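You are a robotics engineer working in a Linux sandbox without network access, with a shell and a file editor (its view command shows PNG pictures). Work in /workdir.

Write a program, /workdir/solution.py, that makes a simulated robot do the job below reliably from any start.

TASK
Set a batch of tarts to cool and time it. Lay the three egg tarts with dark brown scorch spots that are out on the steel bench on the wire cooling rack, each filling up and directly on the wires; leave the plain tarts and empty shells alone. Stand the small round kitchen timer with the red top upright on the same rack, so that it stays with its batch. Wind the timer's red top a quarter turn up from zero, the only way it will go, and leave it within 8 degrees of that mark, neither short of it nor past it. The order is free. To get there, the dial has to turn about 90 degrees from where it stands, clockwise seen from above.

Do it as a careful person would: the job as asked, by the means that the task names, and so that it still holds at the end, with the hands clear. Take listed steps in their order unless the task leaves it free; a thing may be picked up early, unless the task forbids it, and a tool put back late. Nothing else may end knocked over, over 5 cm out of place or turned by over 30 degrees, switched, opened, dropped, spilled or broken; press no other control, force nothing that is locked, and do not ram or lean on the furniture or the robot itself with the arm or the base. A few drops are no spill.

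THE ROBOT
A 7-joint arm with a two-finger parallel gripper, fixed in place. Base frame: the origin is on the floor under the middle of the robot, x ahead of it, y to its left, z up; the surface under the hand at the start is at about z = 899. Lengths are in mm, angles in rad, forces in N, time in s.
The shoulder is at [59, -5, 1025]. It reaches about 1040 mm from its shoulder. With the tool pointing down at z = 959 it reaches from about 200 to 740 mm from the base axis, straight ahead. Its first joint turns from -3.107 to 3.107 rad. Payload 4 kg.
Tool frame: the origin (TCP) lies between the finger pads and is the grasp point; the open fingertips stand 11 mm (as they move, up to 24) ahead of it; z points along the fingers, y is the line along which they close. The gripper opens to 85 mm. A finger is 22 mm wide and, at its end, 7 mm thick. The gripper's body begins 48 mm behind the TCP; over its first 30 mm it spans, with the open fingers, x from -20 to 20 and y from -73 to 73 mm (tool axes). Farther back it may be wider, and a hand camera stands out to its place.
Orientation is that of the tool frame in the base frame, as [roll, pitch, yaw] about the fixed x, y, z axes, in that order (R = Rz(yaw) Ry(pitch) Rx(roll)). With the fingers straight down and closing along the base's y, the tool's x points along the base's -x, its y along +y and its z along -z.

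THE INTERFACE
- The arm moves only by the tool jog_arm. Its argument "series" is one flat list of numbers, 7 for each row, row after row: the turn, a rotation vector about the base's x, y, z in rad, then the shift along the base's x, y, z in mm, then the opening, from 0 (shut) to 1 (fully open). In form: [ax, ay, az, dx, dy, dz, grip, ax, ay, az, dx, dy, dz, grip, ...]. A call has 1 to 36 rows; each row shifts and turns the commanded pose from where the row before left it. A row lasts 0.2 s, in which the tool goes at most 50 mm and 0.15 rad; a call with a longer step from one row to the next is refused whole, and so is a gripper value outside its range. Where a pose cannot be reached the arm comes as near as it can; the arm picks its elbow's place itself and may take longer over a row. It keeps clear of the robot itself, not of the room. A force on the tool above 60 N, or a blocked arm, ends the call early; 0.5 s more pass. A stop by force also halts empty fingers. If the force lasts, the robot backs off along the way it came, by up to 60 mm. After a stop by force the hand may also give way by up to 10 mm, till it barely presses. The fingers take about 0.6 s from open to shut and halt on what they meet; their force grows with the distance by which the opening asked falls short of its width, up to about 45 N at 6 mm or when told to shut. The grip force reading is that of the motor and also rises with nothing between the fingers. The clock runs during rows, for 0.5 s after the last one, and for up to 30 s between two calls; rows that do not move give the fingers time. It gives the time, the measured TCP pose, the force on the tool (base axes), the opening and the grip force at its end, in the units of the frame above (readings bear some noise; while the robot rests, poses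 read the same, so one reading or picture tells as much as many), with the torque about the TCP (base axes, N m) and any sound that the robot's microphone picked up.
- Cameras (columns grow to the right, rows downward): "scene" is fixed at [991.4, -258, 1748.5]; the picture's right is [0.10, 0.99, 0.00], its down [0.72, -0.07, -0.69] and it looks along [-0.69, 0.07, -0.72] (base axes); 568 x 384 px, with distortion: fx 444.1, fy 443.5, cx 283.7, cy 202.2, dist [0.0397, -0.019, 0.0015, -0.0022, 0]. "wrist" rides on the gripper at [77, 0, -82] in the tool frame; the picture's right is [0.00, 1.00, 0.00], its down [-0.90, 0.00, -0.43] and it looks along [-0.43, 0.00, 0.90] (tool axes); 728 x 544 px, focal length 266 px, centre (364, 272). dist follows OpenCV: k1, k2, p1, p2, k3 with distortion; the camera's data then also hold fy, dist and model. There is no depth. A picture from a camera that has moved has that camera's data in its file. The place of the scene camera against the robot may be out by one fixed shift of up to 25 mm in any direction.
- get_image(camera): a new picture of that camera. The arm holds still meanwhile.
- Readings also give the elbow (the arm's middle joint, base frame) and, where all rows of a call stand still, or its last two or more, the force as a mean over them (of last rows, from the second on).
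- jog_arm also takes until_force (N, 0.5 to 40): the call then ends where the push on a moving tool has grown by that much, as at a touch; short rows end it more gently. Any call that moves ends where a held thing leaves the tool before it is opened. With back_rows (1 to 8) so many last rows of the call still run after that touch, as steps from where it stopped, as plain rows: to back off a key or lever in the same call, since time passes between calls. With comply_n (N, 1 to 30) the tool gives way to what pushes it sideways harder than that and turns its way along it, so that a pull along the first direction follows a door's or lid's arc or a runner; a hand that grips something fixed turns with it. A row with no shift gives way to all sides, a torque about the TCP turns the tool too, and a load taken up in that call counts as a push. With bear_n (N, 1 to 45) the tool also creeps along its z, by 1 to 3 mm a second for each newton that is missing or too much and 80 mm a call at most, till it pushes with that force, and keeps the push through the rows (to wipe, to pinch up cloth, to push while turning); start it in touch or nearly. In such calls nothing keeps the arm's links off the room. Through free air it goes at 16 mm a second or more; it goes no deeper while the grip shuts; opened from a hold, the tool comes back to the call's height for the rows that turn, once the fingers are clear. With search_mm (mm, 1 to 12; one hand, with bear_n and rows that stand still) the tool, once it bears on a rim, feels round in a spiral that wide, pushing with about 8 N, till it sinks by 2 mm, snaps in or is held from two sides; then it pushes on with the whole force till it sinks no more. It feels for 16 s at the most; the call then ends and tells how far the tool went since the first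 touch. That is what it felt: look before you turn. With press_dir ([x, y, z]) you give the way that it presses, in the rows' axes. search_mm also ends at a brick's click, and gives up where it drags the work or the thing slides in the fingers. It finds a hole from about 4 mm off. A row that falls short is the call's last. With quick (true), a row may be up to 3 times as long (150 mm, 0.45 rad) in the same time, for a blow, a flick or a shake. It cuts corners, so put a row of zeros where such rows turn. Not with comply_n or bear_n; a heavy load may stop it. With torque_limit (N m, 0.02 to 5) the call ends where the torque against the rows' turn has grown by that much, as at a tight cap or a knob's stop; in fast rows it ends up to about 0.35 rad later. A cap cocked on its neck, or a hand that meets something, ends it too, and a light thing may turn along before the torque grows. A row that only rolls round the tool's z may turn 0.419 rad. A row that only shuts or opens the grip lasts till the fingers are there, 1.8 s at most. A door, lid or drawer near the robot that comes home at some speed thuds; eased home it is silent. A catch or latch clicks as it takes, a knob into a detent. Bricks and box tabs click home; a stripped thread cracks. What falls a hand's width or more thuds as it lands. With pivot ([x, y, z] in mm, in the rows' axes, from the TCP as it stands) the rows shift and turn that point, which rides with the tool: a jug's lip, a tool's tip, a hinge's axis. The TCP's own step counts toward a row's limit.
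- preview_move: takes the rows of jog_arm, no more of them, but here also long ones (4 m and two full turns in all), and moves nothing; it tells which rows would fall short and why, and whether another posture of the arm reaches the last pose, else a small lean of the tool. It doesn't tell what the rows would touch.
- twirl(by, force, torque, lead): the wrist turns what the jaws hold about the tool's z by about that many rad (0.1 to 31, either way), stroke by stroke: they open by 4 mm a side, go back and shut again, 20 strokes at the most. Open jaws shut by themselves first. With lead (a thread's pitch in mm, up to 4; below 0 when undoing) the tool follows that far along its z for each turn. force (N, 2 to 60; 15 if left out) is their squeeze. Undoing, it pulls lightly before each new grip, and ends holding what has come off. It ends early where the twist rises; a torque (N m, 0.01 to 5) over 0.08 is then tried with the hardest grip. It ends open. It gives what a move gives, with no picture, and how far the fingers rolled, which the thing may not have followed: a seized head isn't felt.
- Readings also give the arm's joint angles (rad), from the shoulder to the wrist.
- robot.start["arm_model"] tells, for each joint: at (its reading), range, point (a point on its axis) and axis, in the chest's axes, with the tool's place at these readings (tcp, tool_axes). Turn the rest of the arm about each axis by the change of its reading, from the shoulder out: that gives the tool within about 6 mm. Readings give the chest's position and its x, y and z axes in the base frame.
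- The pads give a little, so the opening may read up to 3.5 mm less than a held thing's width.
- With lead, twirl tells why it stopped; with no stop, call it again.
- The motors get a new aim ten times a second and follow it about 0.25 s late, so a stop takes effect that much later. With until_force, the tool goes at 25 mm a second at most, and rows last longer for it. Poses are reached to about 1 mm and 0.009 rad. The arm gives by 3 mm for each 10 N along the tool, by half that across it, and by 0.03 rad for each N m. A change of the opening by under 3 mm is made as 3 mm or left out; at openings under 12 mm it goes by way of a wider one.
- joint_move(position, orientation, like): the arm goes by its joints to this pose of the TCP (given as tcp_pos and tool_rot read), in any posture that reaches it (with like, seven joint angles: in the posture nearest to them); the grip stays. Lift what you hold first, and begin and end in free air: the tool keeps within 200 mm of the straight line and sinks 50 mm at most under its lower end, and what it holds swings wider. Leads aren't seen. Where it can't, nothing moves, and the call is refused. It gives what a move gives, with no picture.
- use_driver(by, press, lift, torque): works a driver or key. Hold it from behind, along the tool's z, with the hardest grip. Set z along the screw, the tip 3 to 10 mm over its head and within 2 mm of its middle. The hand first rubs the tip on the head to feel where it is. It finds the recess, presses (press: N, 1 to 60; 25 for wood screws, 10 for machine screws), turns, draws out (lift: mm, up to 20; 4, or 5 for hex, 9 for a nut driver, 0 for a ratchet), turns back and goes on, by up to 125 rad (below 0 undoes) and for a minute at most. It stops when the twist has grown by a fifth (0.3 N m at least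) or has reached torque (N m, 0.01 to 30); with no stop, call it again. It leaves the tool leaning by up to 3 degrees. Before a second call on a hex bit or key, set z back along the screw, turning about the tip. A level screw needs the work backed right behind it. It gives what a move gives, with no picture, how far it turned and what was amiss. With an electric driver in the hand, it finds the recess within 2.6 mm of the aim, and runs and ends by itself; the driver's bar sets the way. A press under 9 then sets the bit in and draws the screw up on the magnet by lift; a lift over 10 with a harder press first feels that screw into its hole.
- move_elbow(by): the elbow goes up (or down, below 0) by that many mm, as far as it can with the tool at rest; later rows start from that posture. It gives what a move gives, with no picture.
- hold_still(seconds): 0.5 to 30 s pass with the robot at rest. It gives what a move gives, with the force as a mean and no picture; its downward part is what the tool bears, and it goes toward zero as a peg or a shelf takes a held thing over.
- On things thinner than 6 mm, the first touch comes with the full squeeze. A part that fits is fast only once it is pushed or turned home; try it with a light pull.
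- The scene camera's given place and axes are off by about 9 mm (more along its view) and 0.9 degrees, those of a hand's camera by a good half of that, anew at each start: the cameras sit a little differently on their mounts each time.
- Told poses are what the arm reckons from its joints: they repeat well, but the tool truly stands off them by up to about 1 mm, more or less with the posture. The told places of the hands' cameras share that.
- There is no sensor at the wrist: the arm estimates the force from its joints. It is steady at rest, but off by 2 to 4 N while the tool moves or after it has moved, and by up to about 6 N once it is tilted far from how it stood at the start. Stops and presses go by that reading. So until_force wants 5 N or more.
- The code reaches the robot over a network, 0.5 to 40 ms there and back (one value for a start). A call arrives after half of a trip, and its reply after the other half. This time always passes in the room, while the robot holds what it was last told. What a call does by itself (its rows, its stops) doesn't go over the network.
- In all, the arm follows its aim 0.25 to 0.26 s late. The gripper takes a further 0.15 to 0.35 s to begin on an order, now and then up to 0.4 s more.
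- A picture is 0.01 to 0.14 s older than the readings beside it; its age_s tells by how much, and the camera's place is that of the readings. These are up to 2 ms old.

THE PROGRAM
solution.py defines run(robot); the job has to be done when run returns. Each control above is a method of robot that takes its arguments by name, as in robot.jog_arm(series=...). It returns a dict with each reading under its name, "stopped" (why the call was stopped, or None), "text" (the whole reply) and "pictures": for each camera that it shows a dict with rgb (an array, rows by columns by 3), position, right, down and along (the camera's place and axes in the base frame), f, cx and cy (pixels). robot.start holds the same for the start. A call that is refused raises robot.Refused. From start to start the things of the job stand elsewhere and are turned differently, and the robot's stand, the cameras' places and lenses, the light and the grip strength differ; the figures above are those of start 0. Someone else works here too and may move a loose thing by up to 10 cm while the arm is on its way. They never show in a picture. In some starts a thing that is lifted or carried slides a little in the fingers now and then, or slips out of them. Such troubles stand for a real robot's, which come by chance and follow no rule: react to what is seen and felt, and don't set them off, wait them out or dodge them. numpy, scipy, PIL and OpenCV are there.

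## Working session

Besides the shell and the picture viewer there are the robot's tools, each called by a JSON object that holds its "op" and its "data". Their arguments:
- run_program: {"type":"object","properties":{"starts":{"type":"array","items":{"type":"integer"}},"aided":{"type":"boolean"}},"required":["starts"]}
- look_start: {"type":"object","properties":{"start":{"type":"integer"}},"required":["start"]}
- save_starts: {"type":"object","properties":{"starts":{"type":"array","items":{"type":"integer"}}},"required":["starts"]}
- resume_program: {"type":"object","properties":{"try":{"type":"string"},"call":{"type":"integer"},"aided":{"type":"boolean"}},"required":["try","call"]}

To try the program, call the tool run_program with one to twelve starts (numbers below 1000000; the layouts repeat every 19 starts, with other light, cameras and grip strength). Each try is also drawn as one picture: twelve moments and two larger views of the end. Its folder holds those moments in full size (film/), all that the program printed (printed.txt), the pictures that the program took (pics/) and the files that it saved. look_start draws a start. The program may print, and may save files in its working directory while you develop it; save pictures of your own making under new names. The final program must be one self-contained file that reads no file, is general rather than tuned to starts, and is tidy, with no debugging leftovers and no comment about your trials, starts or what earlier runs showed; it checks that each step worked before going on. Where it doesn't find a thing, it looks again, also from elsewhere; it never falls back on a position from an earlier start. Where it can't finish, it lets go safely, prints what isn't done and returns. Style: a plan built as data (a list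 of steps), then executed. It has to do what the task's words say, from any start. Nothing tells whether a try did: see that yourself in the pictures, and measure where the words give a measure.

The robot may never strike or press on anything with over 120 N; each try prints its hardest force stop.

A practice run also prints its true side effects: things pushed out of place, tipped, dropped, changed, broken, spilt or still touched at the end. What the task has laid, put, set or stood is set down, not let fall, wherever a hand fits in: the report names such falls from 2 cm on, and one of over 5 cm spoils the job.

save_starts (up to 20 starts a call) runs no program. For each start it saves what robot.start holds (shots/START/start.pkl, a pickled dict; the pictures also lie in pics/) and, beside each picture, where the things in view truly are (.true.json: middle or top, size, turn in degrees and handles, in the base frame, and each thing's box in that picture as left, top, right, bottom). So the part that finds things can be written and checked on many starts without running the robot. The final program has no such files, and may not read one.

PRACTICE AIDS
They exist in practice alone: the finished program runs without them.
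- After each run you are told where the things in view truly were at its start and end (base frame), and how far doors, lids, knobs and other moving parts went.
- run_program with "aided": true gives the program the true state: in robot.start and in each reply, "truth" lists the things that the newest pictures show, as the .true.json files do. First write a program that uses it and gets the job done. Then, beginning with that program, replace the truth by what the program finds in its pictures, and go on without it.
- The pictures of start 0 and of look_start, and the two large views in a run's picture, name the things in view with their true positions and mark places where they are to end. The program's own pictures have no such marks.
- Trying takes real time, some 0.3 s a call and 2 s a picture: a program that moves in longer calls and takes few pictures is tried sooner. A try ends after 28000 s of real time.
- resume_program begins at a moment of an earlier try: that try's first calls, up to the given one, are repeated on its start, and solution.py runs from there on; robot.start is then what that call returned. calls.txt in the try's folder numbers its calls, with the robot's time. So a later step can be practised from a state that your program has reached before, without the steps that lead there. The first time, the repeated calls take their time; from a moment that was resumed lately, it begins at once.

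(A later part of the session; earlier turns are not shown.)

View /workdir/runs/052_start477989/film.png

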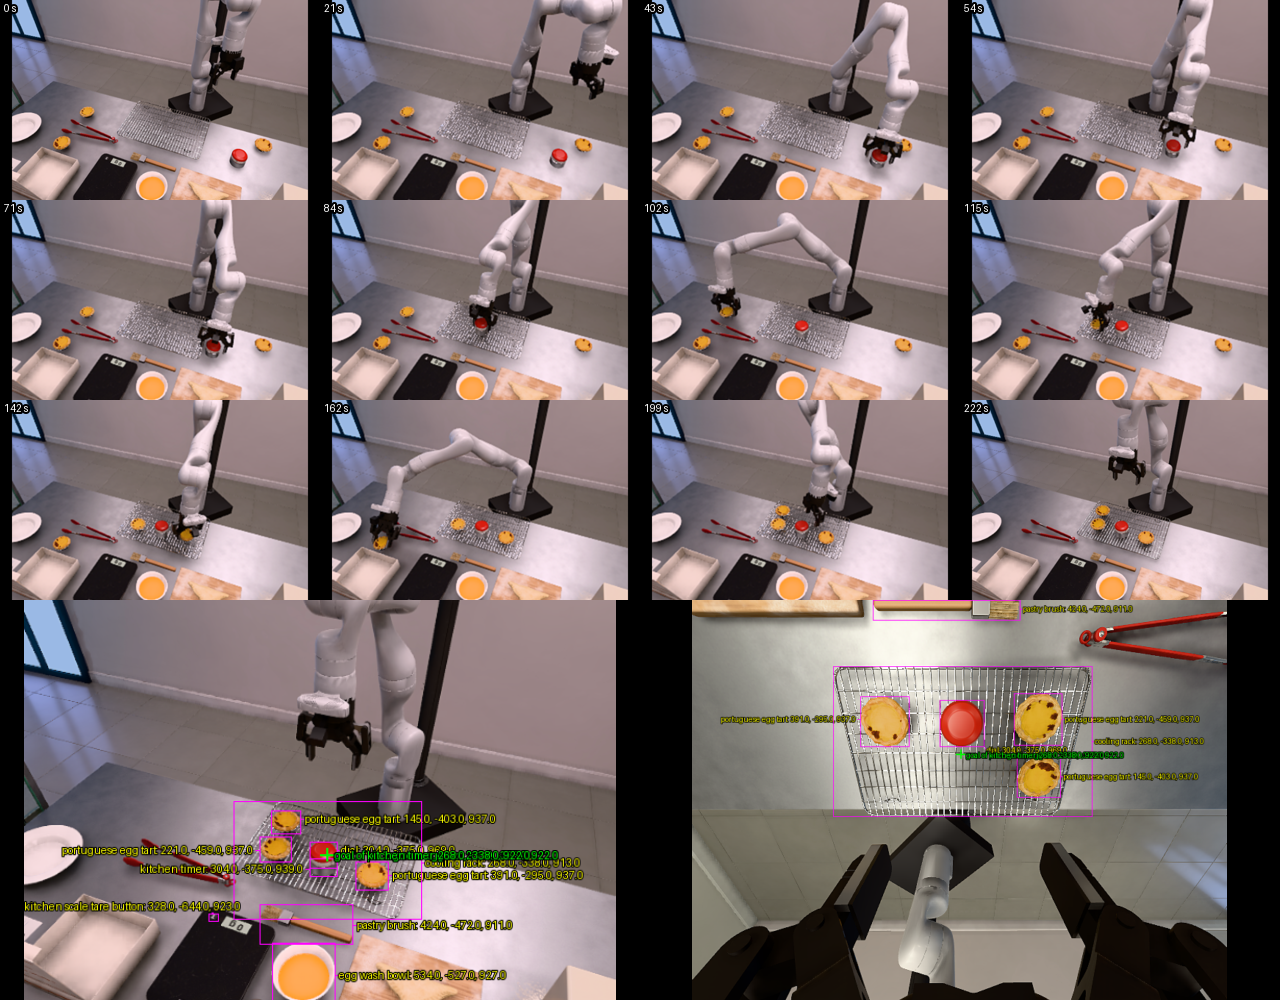

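```bash
cd /workdir && sed -n 420,830p solution.py
```

```text
def clutter_points(view, around, floor):
    """Places near a point where something coloured lies: tongs, a board, a brush, food."""
    grid = level_grid(around, 120, 4.0, floor + 18)
    mask = (colour_mask(view, TART, STRONG) + colour_mask(view, TIMER)) * view.free
    return grid[view.at(mask, grid) > 0.5]


def unwrap_side(view, foot):
    """The timer's side as a strip (height by bearing), and how squarely each bearing is seen."""
    bearing, height = np.meshgrid(np.radians(BEARINGS), SIDE_HEIGHTS)
    points = foot + np.stack([30.8 * np.cos(bearing), 30.8 * np.sin(bearing), height], axis=-1)
    facing = np.cos(bearing[0] - np.arctan2(*(view.origin - foot)[1::-1]))
    weight = np.maximum(facing - 0.62, 0) * (view.at(view.free, points).min(axis=0) > 0.5)
    return view.at(view.colour, points), weight


def read_side(views, feet):
    """The pattern of the timer's scale and its weights, by bearing from the red index line.

    Also gives the bearing of that line in degrees. None if the line is not in the pictures."""
    pattern, redness, weights = 0.0, 0.0, 1e-6
    for view, foot in zip(views, feet):
        strip, weight = unwrap_side(view, foot)
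        band = strip[SIDE_HEIGHTS > 35].mean(axis=2)
        shade = ndimage.gaussian_filter1d(band, 14, axis=1, mode="wrap")
        pattern = pattern + weight ** 2 * np.clip((band - shade) / (shade + 10), -0.5, 0.2)
        r, g, b = strip[SIDE_HEIGHTS < 31].mean(axis=0).T
        red = (r - g - 0.5 * np.abs(g - b)) / (r + g + 30)
        redness = redness + weight ** 2 * (red - ndimage.median_filter(red, 61, mode="wrap"))
        weights = weights + weight ** 2
    redness = ndimage.gaussian_filter1d(redness / weights * (weights > 0.002), 3, mode="wrap")
    index = int(np.argmax(redness))
    if redness[index] < 0.04:
        return None
    return np.roll(pattern / weights, -index, axis=1), np.roll(np.sqrt(weights), -index), BEARINGS[index]


def dial_turn(before, after):
    """Degrees by which the scale has gone clockwise past the index line, and how well it matches."""
    turns, matches = np.arange(-20, 360), []
    for turn in turns:
        pattern, weight = np.roll(before[0], -turn, axis=1), np.roll(before[1], -turn) * after[1]
        power = np.sqrt((weight * pattern ** 2).sum() * (weight * after[0] ** 2).sum())
        matches.append((weight * pattern * after[0]).sum() / (power + 1e-9))
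    return turns[np.argmax(matches)] * BEARINGS[1], max(matches)


# ---------------------------------------------------------------------------------------------
# Moving
# ---------------------------------------------------------------------------------------------

class Trouble(Exception):
    """A step did not work out this time."""


@dataclass
class Pose:
    position: np.ndarray
    yaw: float
    tilt: float = 0.0

    @property
    def axes(self):
        return tool_axes(self.yaw, self.tilt)

    @property
    def twist(self):
        """Yaw against the arm's own direction; the last joint cannot pass half a turn of it."""
        return wrap(self.yaw - azimuth(self.position))

    def shifted(self, by):
        return Pose(self.position + by, self.yaw, self.tilt)

    def backed(self, distance):
        return self.shifted(-distance * self.axes[:, 2])

    def strain(self):
        """How far the wrist would be out of easy reach, bent to its stop, or so straight that it flips."""
        tool = self.axes[:, 2]
        wrist = self.position - TOOL_LENGTH * tool - SHOULDER
        reach, out, bearing = np.linalg.norm(wrist), np.linalg.norm(wrist[:2]), np.arctan2(wrist[1], wrist[0])
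        cosine = (FOREARM ** 2 + reach ** 2 - UPPER_ARM ** 2) / (2 * FOREARM * reach)
        slope = np.arctan2(wrist[2], out) - np.arccos(np.clip(cosine, -1, 1))
        bent_down = tool @ (np.sin(slope) * heading(bearing) - np.cos(slope) * UP)
        bend = np.hypot(max(bent_down, 0.0), tool @ heading(bearing + np.pi / 2))
        fold = np.arccos(np.clip(tool @ (np.cos(slope) * heading(bearing) + np.sin(slope) * UP), -1, 1))
        return max(0.0, reach - 705, 250 - out, 60 * (0.3 - bend), 200 * (fold - 1.95))


def around_base(angle, radius, z, twist, tilt):
    position = np.append(SHOULDER[:2], z) + radius * heading(angle)
    return Pose(position, angle + twist, tilt)


def polar(pose):
    return np.array([azimuth(pose.position), flat_distance(pose.position, SHOULDER), pose.position[2],
                     pose.twist, pose.tilt])


class Arm:
    """The robot's controls, in terms of poses."""

    def __init__(self, robot):
        self.robot, self.opening = robot, OPEN
        self.read(robot.start)

    def read(self, reply):
        self.tcp = np.array(reply["tcp_pos"], float)
        self.axes = Rotation.from_euler("xyz", reply["tool_rot"]).as_matrix()
        self.gap, self.squeeze = reply["finger_gap"], reply["grasp_force"]
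        self.joints, self.clock = np.array(reply["joint angles"], float), reply["t"]
        return reply["stopped"]

    @property
    def pose(self):
        yaw = np.arctan2(self.axes[0, 1], -self.axes[1, 1])
        return Pose(self.tcp, yaw, np.arcsin(np.clip(self.axes[2, 0], -1, 1)))

    @property
    def at_a_stop(self):
        low, high = np.transpose(self.robot.start["arm_model"]["range"])
        return np.minimum(self.joints - low, high - self.joints).min() < 0.02

    def jog(self, rows, **options):
        """Runs rows of turn and shift. Returns why they were stopped, or None."""
        for first in range(0, len(rows), 36):
            series = [float(v) for row in rows[first:first + 36] for v in (*row, self.opening / OPEN)]
            stopped = self.read(self.robot.jog_arm(series=series, **options))
            if stopped:
                return stopped
        return None

    def try_path(self, poses, step, **options):
        rows, position, axes = [], self.tcp, self.axes
        for pose in poses:
            turn, shift = Rotation.from_matrix(pose.axes @ axes.T).as_rotvec(), pose.position - position
            count = int(max(np.linalg.norm(shift) / step, np.linalg.norm(turn) * 300 / step)) + 1
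            rows += [np.concatenate([turn, shift]) / count] * count
            position, axes = pose.position, pose.axes
        return self.jog(rows, **options)

    def follow(self, poses, step=40.0, **options):
        stopped = self.try_path(poses, step, **options)
        if stopped:
            raise Trouble(stopped)
        if np.linalg.norm(self.tcp - poses[-1].position) > 15:
            raise Trouble("the arm fell short of its goal")

    def feel(self, poses, force):
        """Follows poses slowly and gives up at a touch. The force is a rough estimate, so it tries twice."""
        if self.try_path(poses, 5.0, until_force=force):
            self.follow(poses[-1:], 4.0, until_force=force)

    def travel(self, goal, safe_z):
        """Takes the empty hand to a pose; longer ways go high and close round the base."""
        stops = [polar(self.pose), polar(goal)]
        if flat_distance(self.tcp, goal.position) > 160:
            stops[1:1] = [np.array([angle, min(out, 500), max(z, safe_z), twist, tilt * (abs(twist) < 1.7)])
                          for angle, out, z, twist, tilt in stops]
        path = []
        for start, end in zip(stops, stops[1:]):
            count = int(np.abs((end - start) * [500, 1, 1, 300, 300]).max() / 30) + 1
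            path += [around_base(*values) for values in np.linspace(start, end, count + 1)[1:]]
        self.follow(path, step=44.0)

    def unfold(self, goal):
        """Goes to a pose high over the bench in a plain elbow-up posture."""
        if abs(goal.position[2] - self.tcp[2]) > 10:
            self.try_path([self.pose.shifted((goal.position[2] - self.tcp[2]) * UP)], 40.0)
        posture = [azimuth(goal.position), 0.3, 0.0, 1.3, 0.0, 1.5, goal.twist]
        try:
            self.read(self.robot.joint_move(
                position=goal.position.tolist(), like=[float(q) for q in posture],
                orientation=Rotation.from_matrix(goal.axes).as_euler("xyz").tolist()))
        except self.robot.Refused:
            self.travel(goal, goal.position[2])

    def relax(self):
        """High over the bench: takes the elbow back up if it has wandered to one side."""
        if abs(self.joints[2]) > 0.6:
            self.unfold(self.pose)

    def unflip(self, safe_z):
        """Turns back a wrist that has flipped. That takes least room with the hand stretched out."""
        if self.joints[5] < 0:
            self.try_path([self.pose.shifted(max(0.0, safe_z - 150 - self.tcp[2]) * UP),
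                           around_base(azimuth(self.tcp), 620, safe_z, 0.0, 1.13)], 40.0)
            self.unfold(self.pose)
            self.follow([around_base(azimuth(self.tcp), 450, safe_z - 100, 0.0, 0.0)])

    def grip(self, opening):
        self.opening = opening
        self.jog([np.zeros(6)])
        self.settle()

    def settle(self, rows=1):
        """Waits till the fingers rest for so many rows, and tells whether they did at once.

        On a soft thing they may hunt for their opening, which stops a call or draws it out."""
        for attempt in range(16):
            began = self.clock
            if not self.jog([np.zeros(6)] * rows) and self.clock - began < 0.2 * rows + 0.75:
                return attempt == 0
        raise Trouble("the fingers do not come to rest")

    def lift_off(self):
        """Lifts a thing by a few millimetres, till the fingers stay quiet under its weight."""
        for _ in range(3):
            stopped = self.jog([np.array([0, 0, 0, 0, 0, 3.5])])
            if self.settle(rows=10) and not stopped:
                return
        raise Trouble("the hold is not steady")


# ---------------------------------------------------------------------------------------------
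# Keeping clear
# ---------------------------------------------------------------------------------------------

def hand_points(gap):
    """Points on the gripper, its camera and the wrist, in the tool frame."""
    boxes = list(hand_boxes(gap)) + [((62, -48, -112), (92, 48, -75)), ((-40, -40, -170), (40, 40, -80))]
    return np.vstack([box_points(box, (3, 3, 3)) for box in boxes])


def clearance(points, posts):
    """Least distance between points and upright cylinders given as rows of x, y, top, radius."""
    if not len(posts):
        return np.inf
    sideways = flat_distance(points[:, None], posts[:, :3]) - posts[:, 3]
    return float(np.maximum(sideways, points[:, None, 2] - posts[:, 2]).min())


def crowding(room, wanted):
    """Cost of having less room than wanted."""
    return 0.25 * max(0.0, wanted - room) ** 2


# ---------------------------------------------------------------------------------------------
# The job
# ---------------------------------------------------------------------------------------------

@dataclass(eq=False)
class Thing:
    kind: Kind
    foot: np.ndarray
    seen_from: float           # distance of the camera


class Job:
    """What is known about the bench, and the steps that change it."""

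    def __init__(self, robot):
        self.arm = Arm(robot)
        self.mount = None
        self.bench, self.bench_weight = NOMINAL_BENCH, 0.01
        self.rack = None
        self.inward = None         # direction from the bench's front to its back
        self.open_depth = None     # up to this depth nothing tall stands on the bench
        self.things = []
        self.held = None           # the kind of thing that the hand carries
        self.hang = 0.0            # height of the TCP over that thing's foot
        self.lost_at = None        # where a thing was last had, if it has not been seen standing since
        self.tried = []            # places where the hand has reached for a thing
        self.rack_doubts, self.vain_surveys = 0, 0
        self.scale_at_zero = None
        self.dial = 0.0

    # What is where ---------------------------------------------------------------------------

    def snap(self):
        picture = self.arm.robot.get_image(camera="wrist")["pictures"]["wrist"]
        mount = np.zeros(3) if self.mount is None else self.mount
        return View(picture, self.arm.tcp, self.arm.axes, self.arm.gap, mount)

    def look(self):
        view = self.snap()
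        self.note(view)
        return view

    def support(self, point):
        """Height of what a thing at this place stands on."""
        return self.bench + RACK_HEIGHT * (self.rack is not None and self.rack.margin(point) > 0)

    def identify(self, view, kind, foot):
        """The thing that a round patch shows, or None if it is not one of the job's."""
        foot, quality = fit_outline(view, kind, foot, 15.0)
        ray = foot + kind.face * UP - view.origin
        distance, rise = np.linalg.norm(ray), foot[2] - self.support(foot)
        known = any(t.kind is kind and flat_distance(t.foot, foot) < 15 for t in self.things)
        least_quality, least_scorch = (0.6, 0.003) if known else (0.78, 0.012)
        if quality < least_quality or abs(rise) > 18 + 0.03 * distance or flat_distance(foot, SHOULDER) > 920:
            return None
        if kind is TART and scorched_share(view, foot) < least_scorch:
            return None
        if distance > 300:
            return Thing(kind, foot - ray * rise / ray[2], distance)
        credible = self.bench_weight < 0.1 or abs(rise) < RACK_HEIGHT / 2
        if credible and quality > 0.9 and abs(self.rack.margin(foot)) > kind.radius:
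            weight = (150 / distance) ** 4
            self.bench_weight += weight
            self.bench += rise * weight / self.bench_weight
            self.rack.centre[2] = self.bench + RACK_HEIGHT
        return Thing(kind, foot, distance)

    def note(self, view):
        """Brings the list of things up to date with a picture."""
        for kind in (TART, TIMER):
            mask = colour_mask(view, kind, PALE)
            for thing in [t for t in self.things if t.kind is kind]:
                disc = level_grid(thing.foot, 20, 4.0, thing.foot[2] + kind.face)
                if view.at(view.free, disc).min() > 0.5 and view.at(mask, disc).mean() < 0.5:
                    self.things.remove(thing)
            for foot in round_patches(view, kind, self.bench + RACK_HEIGHT / 2):
                new = self.identify(view, kind, foot)
                if new is None:
                    continue
                same = [t for t in self.things
                        if t.kind is kind and (kind is TIMER or flat_distance(t.foot, new.foot) < 50)]
                seen_closer = [t for t in same if t.seen_from < 0.7 * new.seen_from]
                if not any(flat_distance(t.foot, new.foot) < 12 for t in seen_closer):
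                    self.things = [t for t in self.things if t not in same] + [new]

    def in_place(self, thing):
        if abs(thing.foot[2] - self.rack.centre[2]) > 9:
            return False
        if thing.kind is TIMER:
            return any(flat_distance(thing.foot, self.rack.point(*slot)) < 30 for slot in SLOTS["timer"])
        return self.rack.margin(thing.foot) > thing.kind.radius + 12

    def missing(self, kind):
        """How many things of a kind the rack still lacks."""
        return (3 if kind is TART else 1) - sum(t.kind is kind and self.in_place(t) for t in self.things)

    def waiting(self, kind):
        """The things of a kind that are still to be fetched, nearest to the rack first."""
        things = [t for t in self.things if t.kind is kind and not self.in_place(t)]
        return sorted(things, key=self.distance_to_rack)[:max(0, self.missing(kind))]

    def distance_to_rack(self, thing):
        return flat_distance(thing.foot, self.rack.centre)

    def all_found(self):
        return self.rack is not None and all(len(self.waiting(k)) >= self.missing(k) for k in (TART, TIMER))

    def posts(self, but=None):
        return np.array([[*t.foot[:2], t.foot[2] + t.kind.height, t.kind.radius]
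                         for t in self.things if t is not but]).reshape(-1, 4)

    def go(self, pose):
        self.arm.unflip(self.bench + 400)
        self.arm.travel(pose, self.bench + 180)

    def sweep(self, degrees, radius=430, height=300, twist=90):
        """Pictures from an arc round the base."""
        poses = [around_base(angle, radius, self.bench + height, np.radians(twist), 0.2)
                 for angle in np.radians(degrees)]
        if self.mount is None:
            self.arm.unfold(poses[0])
        views = []
        for pose in poses:
            self.go(pose)
            views.append(self.snap())
        if self.mount is None:
            self.mount = calibrate_mount(views)
            for view in views:
                view.set_mount(self.mount)
        return views

    def survey(self):
        """Sweeps the camera over the bench; sweeps again from elsewhere if something is missing."""
        views = []
        for arc in [(np.arange(55, -96, -30),), (np.arange(-110, 71, 30), 480, 240, -90)]:
            views += self.sweep(*arc)
            rack = find_rack(views, np.array([250, -100, self.bench + RACK_HEIGHT]), 660, self.rack)
            if rack is None:
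                continue
            self.rack = rack
            if self.inward is None:
                self.inward = bench_direction(views, self.rack)
                self.open_depth = self.rack.centre @ heading(self.inward) + 150
            for view in views:
                self.note(view)
            if self.all_found():
                return
        self.vain_surveys += 1
        raise Trouble("not everything was found")

    def inspect_rack(self):
        """Looks down on the rack and on what stands on it."""
        self.go(Pose(self.rack.centre + 275 * UP, self.rack.yaw))
        self.arm.relax()
        views = [self.snap()]
        if find_rack(views, self.rack.centre, 360, self.rack) is not self.rack:    # glare may fool one picture
            views += self.sweep(np.degrees(azimuth(self.rack.centre)) + np.array([-15, 15, 40]))
            rack = find_rack(views, self.rack.centre, 400, self.rack)
            if rack is None:
                return self.survey()
            self.rack = rack
        for view in views:
            self.note(view)

    # Choosing poses --------------------------------------------------------------------------

    def choose_grasp(self, thing, view=None):
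        """The most upright grasp that is in reach and clear of neighbours and of the bench's back."""
        posts = self.posts(but=thing)
        if view is not None:
            clutter = clutter_points(view, thing.foot, self.bench)
            clutter = clutter[flat_distance(clutter, thing.foot) > thing.kind.radius + 16]
            posts = np.vstack([posts, *[(x, y, self.bench + 30, 0) for x, y, _ in clutter]])
        depth_limit = max(self.open_depth, thing.foot @ heading(self.inward) + 22)
```

```bash
cd /workdir && sed -n 830,1230p solution.py; cat runs/052_start477989/printed.txt
```

```text
        depth_limit = max(self.open_depth, thing.foot @ heading(self.inward) + 22)
        hand, options = hand_points(OPEN), []
        for swing, lean in itertools.product(range(-90, 91, 15), (0, 15, 25, 35, 45)):
            pose = Pose(thing.foot + thing.kind.grasp * UP, self.inward + np.radians(swing), np.radians(lean))
            if abs(pose.twist) > 2.4:
                continue
            points = np.vstack([hand @ pose.axes.T + pose.backed(d).position for d in (0, 25)])
            low = points[points[:, 2] < self.bench + 100]
            on_wires = (self.rack.margin(low[low[:, 2] < self.rack.centre[2] + 2]) + 8).max(initial=0.0)
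            cost = (0.1 * lean + 0.05 * abs(swing) + 5 * max(pose.strain(), pose.backed(150).strain())
                    + crowding(clearance(low, posts), 15) + 4 * on_wires
                    + max(0.0, (points @ heading(self.inward)).max() - depth_limit))
            options.append((cost, pose))
        return min(options, key=lambda option: option[0])[1]

    def carry_path(self, kind, stops):
        """Poses that carry the held thing along straight legs, low where it can; and their cost."""
        start, end = stops[0], stops[-1]
        corners = np.array([stop.position for stop in stops])
        run = np.concatenate([[0], np.cumsum(flat_distance(corners[1:], corners[:-1]))])
        turn = wrap(end.yaw - self.inward) - wrap(start.yaw - self.inward)
        rim = np.array([kind.radius * heading(a) - self.hang * UP for a in np.arange(16) * np.pi / 8])
        hand, posts, poses, lifts, cost = hand_points(self.arm.gap), self.posts(), [], [], 0.01 * run[-1]
        for share in np.linspace(0, 1, int(max(run[-1], 300 * abs(turn)) / 22) + 2):
            x, y = (np.interp(share * run[-1], run, corners[:, k]) for k in (0, 1))
            pose = Pose(np.array([x, y, self.bench + self.hang]), start.yaw + share * turn, end.tilt)
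            points = np.vstack([hand @ pose.axes.T, rim]) + pose.position
            clear = [lift for lift in CARRY_LIFTS[:-1] if clearance(points + lift * UP, posts) > 10]
            lifts.append(min(clear, default=CARRY_LIFTS[-1]))
            poses.append(pose)
        lifts = ndimage.maximum_filter1d(lifts, 3)
        poses = [pose.shifted(lift * UP) for pose, lift in zip(poses, lifts)]
        return cost + 0.1 * (lifts - CARRY_LIFTS[0]).sum() + 2 * max(p.strain() for p in poses), poses

    def choose_way(self, kind, tilt):
        """The carry to the best free place on the rack, and the pose that sets the thing down.

        Tarts stay on their own end of the rack, and out of the lane by which the timer has yet to come."""
        here, hand, posts, landings = self.arm.pose, hand_points(OPEN), self.posts(), []
        lanes = [np.linspace(t.foot, self.rack.point(*SLOTS["timer"][0])) for t in self.waiting(TIMER)]
        for along, across in SLOTS[kind.name]:
            foot, options = self.rack.point(along, across), []
            beyond = along * ((here.position - self.rack.centre) @ heading(self.rack.yaw + np.pi / 2)) < 0
            dislike = (crowding(clearance(foot[None], posts) - kind.radius, 25) + 15 * beyond
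                       + sum(0.25 * max(0.0, 85 - flat_distance(lane, foot).min()) for lane in lanes)
                       + (8 * (across < 0) if kind is TART else 0.2 * abs(along)))
            for swing in range(-90, 91, 15):
                pose = Pose(foot + self.hang * UP, azimuth(foot) + np.radians(swing), tilt)
                room = clearance(hand @ pose.axes.T + pose.position, posts)
                options.append((dislike + 0.03 * abs(swing) + 5 * pose.strain() + crowding(room, 14), pose))
            landings += sorted(options, key=lambda option: option[0])[:2]
        detours = [[]] + [[Pose(self.rack.point(a, b), 0)] for a in (-150, -40, 40, 150) for b in (-40, 130)]
        ways = []
        for cost, landing in sorted(landings, key=lambda option: option[0])[:5]:
            for detour in detours:
                extra, path = self.carry_path(kind, [here, *detour, landing])
                ways.append((cost + extra, path, landing))
        return min(ways, key=lambda way: way[0])[1:]

    # Fetching --------------------------------------------------------------------------------

    def nearest(self, kind, point):
        things = [t for t in self.things if t.kind is kind and flat_distance(t.foot, point) < 130]
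        if not things:
            raise Trouble(f"the {kind.name} is no longer there")
        return min(things, key=lambda t: flat_distance(t.foot, point))

    def sight(self, kind, point):
        """Takes a picture and returns it with the thing that it shows nearest to a point."""
        before = list(self.things)
        view = self.look()
        thing = self.nearest(kind, point)
        if thing in before and self.identify(view, kind, thing.foot) is None:
            self.things.remove(thing)
            raise Trouble(f"the {kind.name} cannot be made out")
        return view, thing

    def line_up(self, thing):
        """Brings the open hand before a thing, following it if it has moved. Returns the grasp."""
        for _ in range(4):
            self.go(self.choose_grasp(thing).backed(150))
            view, seen = self.sight(thing.kind, thing.foot)
            if flat_distance(seen.foot, thing.foot) < 40:
                thing, grasp = seen, self.choose_grasp(seen, view)
                if abs(wrap(grasp.yaw - self.arm.pose.yaw)) + abs(grasp.tilt - self.arm.pose.tilt) > 0.1:
                    self.go(grasp.backed(150))
                self.arm.follow([grasp.backed(65)], step=25)
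                view, seen = self.sight(thing.kind, thing.foot)
                if flat_distance(seen.foot, thing.foot) < 10:
                    height = max(seen.foot[2], self.bench - 1) + seen.kind.grasp
                    return seen, Pose(np.append(seen.foot[:2], height), grasp.yaw, grasp.tilt)
                self.arm.follow([grasp.backed(150)])
            thing = seen
        raise Trouble(f"the {thing.kind.name} does not stay put")

    def close_on(self, kind):
        self.arm.grip(kind.opening)
        self.check_hold(kind)

    def holds(self, kind):
        """Whether a thing is between the fingers. A tart's light squeeze may need the camera's word."""
        if kind is TIMER:
            return abs(self.arm.gap - 2 * kind.radius) < 5
        if self.arm.squeeze > 1.0:
            return True
        view = self.snap()
        return view.at(colour_mask(view, kind, PALE), level_grid(view.tcp, 14, 4.0, view.tcp[2])).mean() > 0.8

    def check_hold(self, kind):
        if not self.holds(kind):
            self.held, self.lost_at = None, self.arm.tcp
            raise Trouble(f"the {kind.name} is not between the fingers")

    def carry(self, kind, poses, step):
        """Follows poses with a thing in the fingers; goes on after a slide if the hold has lasted."""
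        for _ in range(5):
            stopped = self.arm.try_path(poses, step)
            if stopped:
                self.arm.settle()
            self.check_hold(kind)
            if not stopped or "left the tool" not in stopped:
                break
            passed = np.argmin([np.linalg.norm(pose.position - self.arm.tcp) for pose in poses])
            poses = poses[min(passed + 1, len(poses) - 1):]
        if np.linalg.norm(poses[-1].position - self.arm.tcp) > 8:
            raise Trouble(stopped or "the arm fell short of its goal")

    def pick_up(self, thing):
        """Grasps and lifts a thing. Returns the grasp, whose tilt the hand has to keep."""
        thing, grasp = self.line_up(thing)
        kind = thing.kind
        self.arm.follow([grasp.backed(45)], step=10)
        touched = self.arm.try_path([grasp], 5.0, until_force=6.0)
        foot, quality = fit_outline(self.snap(), kind, thing.foot, 3.0)
        if quality < 0.15 or flat_distance(foot, thing.foot) > 7:
            raise Trouble(f"the {kind.name} has moved")
        if touched:
            self.arm.follow([grasp], 4.0, until_force=6.0)
        self.close_on(kind)
        self.held, self.hang = kind, self.arm.tcp[2] - self.support(thing.foot)
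        self.things.remove(thing)
        rise = max(15.0, self.bench + CARRY_LIFTS[0] - self.support(thing.foot))
        self.arm.lift_off()
        self.check_hold(kind)
        if kind is TIMER:      # tall enough to stand under a knob or handle, so it is drawn out first
            self.arm.feel([grasp.shifted(4 * UP).backed((rise - 4) / np.cos(grasp.tilt))], 10.0)
            self.check_hold(kind)
        else:
            self.carry(kind, [grasp.shifted(rise * UP)], 8.0)
        return grasp

    def set_down(self, pose):
        """Lowers the held thing till it stands, lets go and lifts the hand off."""
        self.arm.try_path([pose.shifted(-2 * UP)], 4.0, until_force=6.0)
        if self.arm.tcp[2] > pose.position[2] + 4:
            self.arm.try_path([pose.shifted(-2 * UP)], 3.0, until_force=8.0)
        self.held = None
        self.arm.grip(OPEN)
        self.arm.follow([self.arm.pose.shifted(85 * UP)], step=15)

    def cut_at_frame(self, kind, path):
        """A carry in three legs: up to the rack's frame, across it, and on over the wires."""
        for level in (-kind.radius - 10, 8):
            inside = [self.rack.margin(pose.position) - level for pose in path]
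            k = int(np.argmax(np.array(inside) > 0))
            share = inside[k] / (inside[k] - inside[k - 1]) if k else 0.0
            cut = path[k].shifted(share * (path[k - 1].position - path[k].position))
            yield path[:k] + [cut]
            path = [cut] + path[k:]
        yield path

    def carry_to_rack(self, kind, grasp):
        """Takes the held thing over its place on the rack, or puts it back if the rack is elsewhere."""
        path, landing = self.choose_way(kind, grasp.tilt)
        slide = 0.0
        for leg in self.cut_at_frame(kind, path) if kind is TIMER else [path]:
            self.carry(kind, [pose.shifted(slide * UP) for pose in leg], 30.0)
            view = self.snap()
            if kind is TIMER:  # so tall that it stays in the fingers when it slips down to the bench
                slide = slide_in_hand(view, kind, self.arm.tcp - self.hang * UP)
            if slide > GREATEST_SLIDE:
                raise Trouble(f"the {kind.name} has slid down to the fingertips")
        if self.rack_doubts < 2 and rack_has_moved(view, self.rack):
            self.rack_doubts += 1
            self.carry(kind, [pose.shifted(slide * UP) for pose in path[::-1]], 30.0)
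            raise Trouble("the rack has moved")
        return landing

    def look_round(self, place):
        """Looks at a place from three sides."""
        foot = np.append(place[:2], self.support(place))
        above = self.choose_grasp(Thing(TART, foot, 0.0)).backed(150)
        views = []
        for along, across in ((-90, -20), (0, -90), (90, -20)):
            pose = above.shifted(along * heading(self.inward + np.pi / 2) + across * heading(self.inward))
            self.go(min((pose.shifted(-d * heading(azimuth(foot))) for d in (0, 40, 80)), key=Pose.strain))
            views.append(self.look())
        return views

    def right_tart(self, middle, yaw):
        """Nudges the upper rim of a tart that lies on its side, so that it rocks back onto its base."""
        foot = middle - TIPPED_MIDDLE * UP
        hand = self.choose_grasp(Thing(TART, foot, 0.0))
        start, end = (Pose(foot + 52 * UP + out * heading(yaw), hand.yaw, hand.tilt).backed(24)
                      for out in (32, -16))
        self.go(start.backed(90))
        self.arm.grip(0.0)
        self.arm.follow([start.backed(30)], step=15)
        self.arm.feel([start], 7.0)
        self.arm.feel([end], 7.0)
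        self.arm.follow([end.backed(90)], step=15)
        self.arm.grip(OPEN)

    def search(self):
        """Finds what is unaccounted for: round the place where it was lost, else on the whole bench."""
        place, self.lost_at = self.lost_at, None
        for _ in range(0 if place is None else 4):
            views = self.look_round(place)
            tipped = find_tipped_tart(views, place, self.support)
            if tipped is None:
                break
            place = tipped[0]
            self.things = [t for t in self.things if flat_distance(t.foot, place) > 40]
            self.right_tart(*tipped)
        if not self.all_found() and self.vain_surveys < 3:
            self.survey()

    def fetch(self, kind):
        """Puts one more thing of a kind on the rack and checks that it is there."""
        something_lost = self.lost_at is not None and not self.all_found()
        if self.lost_at is not None:
            self.inspect_rack()
        if self.missing(kind) > 0 and (something_lost or not self.waiting(kind)):
            self.search()
        if self.missing(kind) <= 0:
            return
        if not self.waiting(kind):
            raise Trouble(f"the {kind.name} was not found")
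        lacking = self.missing(kind)
        thing = min(self.waiting(kind), key=lambda t: sum(flat_distance(t.foot, p) < 40 for p in self.tried))
        self.tried.append(thing.foot)
        self.lost_at = thing.foot
        landing = self.carry_to_rack(kind, self.pick_up(thing))
        self.lost_at = landing.position
        self.set_down(landing)
        self.inspect_rack()
        if self.missing(kind) >= lacking:
            raise Trouble(f"the {kind.name} is not on the rack as it should be")
        self.lost_at = None

    def recover(self):
        """Sets down whatever is held, frees the hand and looks at where it was."""
        if self.held is not None and self.holds(self.held):
            foot = np.append(self.arm.tcp[:2], self.support(self.arm.tcp))
            self.set_down(Pose(foot + self.hang * UP, self.arm.pose.yaw, self.arm.pose.tilt))
            self.lost_at = foot
        self.held = None
        self.arm.grip(OPEN)
        if self.rack is not None and self.arm.tcp[2] < self.bench + 145:
            pose = self.arm.pose
            rise = self.bench + 150 - self.arm.tcp[2]
            over_rack = self.rack.margin(pose.position) > 0
            clear = pose.shifted(rise * UP) if over_rack else pose.backed(rise / np.cos(pose.tilt))
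            self.arm.try_path([clear], 15.0)
            self.look()
        if self.arm.at_a_stop:
            self.arm.unfold(around_base(azimuth(self.arm.tcp), 450, self.bench + 300, 0.0, 0.0))

    # Winding ---------------------------------------------------------------------------------

    def timer(self):
        placed = [t for t in self.things if t.kind is TIMER and self.in_place(t)]
        if not placed:
            raise Trouble("the timer is not on the rack")
        return placed[0]

    def view_sides(self, twists):
        """Photographs the timer from some sides. Returns the reading of its side and its foot."""
        views, feet = [], []
        for twist in twists:
            foot = self.timer().foot
            side = azimuth(foot) + twist
            poses = [Pose(foot + out * heading(side) + 86 * UP, side, tilt)
                     for out, tilt in ((52, -0.12), (35, 0.0))]
            self.go(min(poses, key=Pose.strain))
            view = self.look()
            foot, quality = fit_outline(view, TIMER, self.timer().foot, 3.0)
            if quality > 0.6:
                views.append(view)
                feet.append(foot)
        if len(feet) < len(twists) or np.ptp(feet, axis=0).max() > 6:
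            raise Trouble("the timer was not seen steadily")
        return read_side(views, feet), np.mean(feet, axis=0)

    def view_all_round(self):
        side, foot = self.view_sides(np.radians([-144, -72, 0, 72, 144]))
        if side is None:
            raise Trouble("the timer's index line was not found")
        return side, foot

    def turn_dial(self, foot, degrees):
        """Turns the top clockwise, bearing down so that the body stays where it is."""
        angle = np.radians(degrees)
        grasp = Pose(foot + 57 * UP, azimuth(foot) + angle / 2)
        self.go(grasp.backed(35))
        self.arm.follow([grasp.backed(33)])
        seen, quality = fit_outline(self.snap(), TIMER, foot, 3.0)
        if quality < 0.4 or flat_distance(seen, foot) > 5:
            raise Trouble("the timer has moved")
        self.arm.feel([grasp], 8.0)
        self.close_on(TIMER)
        count = int(abs(angle) / 0.08) + 1
        self.arm.jog([np.zeros(6)] * 4, bear_n=18.0)
        self.arm.jog([np.array([0, 0, -angle / count, 0, 0, 0])] * count + [np.zeros(6)] * 2, bear_n=18.0)
        self.arm.grip(OPEN)
        self.arm.follow([self.arm.pose.shifted(35 * UP)], step=12)

    def read_dial(self, side):
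        turn, match = dial_turn(self.scale_at_zero, side)
        if match < 0.45:
            raise Trouble("the timer's scale cannot be read")
        self.dial = turn

    def wind(self):
        """Winds the timer, and corrects it till its scale reads a quarter turn."""
        side, foot = self.view_all_round()
        if self.scale_at_zero is None:
            self.scale_at_zero = side
        self.read_dial(side)
        for _ in range(4):
            if abs(self.dial - DIAL_AIM) <= DIAL_TOLERANCE:
                return
            miss = DIAL_AIM - max(0.0, self.dial - DIAL_RUN_BACK)
            self.turn_dial(foot, miss * (1 + DIAL_SLIP) + np.sign(miss) * DIAL_PLAY)
            twist = np.clip(wrap(np.radians(side[2]) - azimuth(foot)), -2.6, 2.6)
            side, foot = self.view_sides([twist])
            if side is None:
                side, foot = self.view_all_round()
            self.read_dial(side)
        if abs(self.dial - DIAL_AIM) > DIAL_TOLERANCE:
            raise Trouble(f"the dial stands at {self.dial:.0f} degrees")

    def left_undone(self):
        if self.rack is None:
            return ["the rack was not found"]
        undone = [f"{self.missing(kind)} {kind.name}(s) not on the rack"
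                  for kind in (TART, TIMER) if self.missing(kind) > 0]
        if abs(self.dial - QUARTER_TURN) > ALLOWED_MISS:
            undone.append(f"the timer's dial stands at {self.dial:.0f} degrees, not {QUARTER_TURN:.0f}")
        return undone


# ---------------------------------------------------------------------------------------------
# The plan
# ---------------------------------------------------------------------------------------------

@dataclass(frozen=True)
class Step:
    title: str
    action: object
    arguments: tuple = ()
    attempts: int = 4


def make_plan(job):
    """The steps that are left: the nearest things first, and the timer wound last, since it runs."""
    kinds = [t.kind for t in sorted(job.waiting(TART) + job.waiting(TIMER), key=job.distance_to_rack)]
    for kind in (TART, TIMER):
        kinds += [kind] * (job.missing(kind) - kinds.count(kind))
    return [Step(f"put a {kind.name} on the rack", job.fetch, (kind,)) for kind in kinds] + [
        Step("wind the timer", job.wind, attempts=3),
        Step("check the rack with the hand clear", job.inspect_rack, attempts=2),
    ]


def execute(job, plan):
    for step in plan:
        for _ in range(step.attempts):
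            try:
                step.action(*step.arguments)
                print(f"{step.title}: done")
                break
            except (Trouble, job.arm.robot.Refused) as trouble:
                print(f"{step.title}: {trouble}")
                try:
                    job.recover()
                except (Trouble, job.arm.robot.Refused) as worse:
                    print(f"freeing the hand: {worse}")


def run(robot):
    job = Job(robot)
    execute(job, [Step("find the rack, the tarts and the timer", job.survey, attempts=2)])
    for _ in range(3):
        if job.rack is None or not job.left_undone():
            break
        execute(job, make_plan(job))
    undone = job.left_undone()
    print("NOT DONE: " + "; ".join(undone) if undone else f"Done; the dial reads {job.dial:.0f} degrees.")
find the rack, the tarts and the timer: done
put a timer on the rack: the timer is not between the fingers
put a timer on the rack: done
put a tart on the rack: done
put a tart on the rack: done
put a tart on the rack: done
wind the timer: done
check the rack with the hand clear: done
Done; the dial reads 94 degrees.
```

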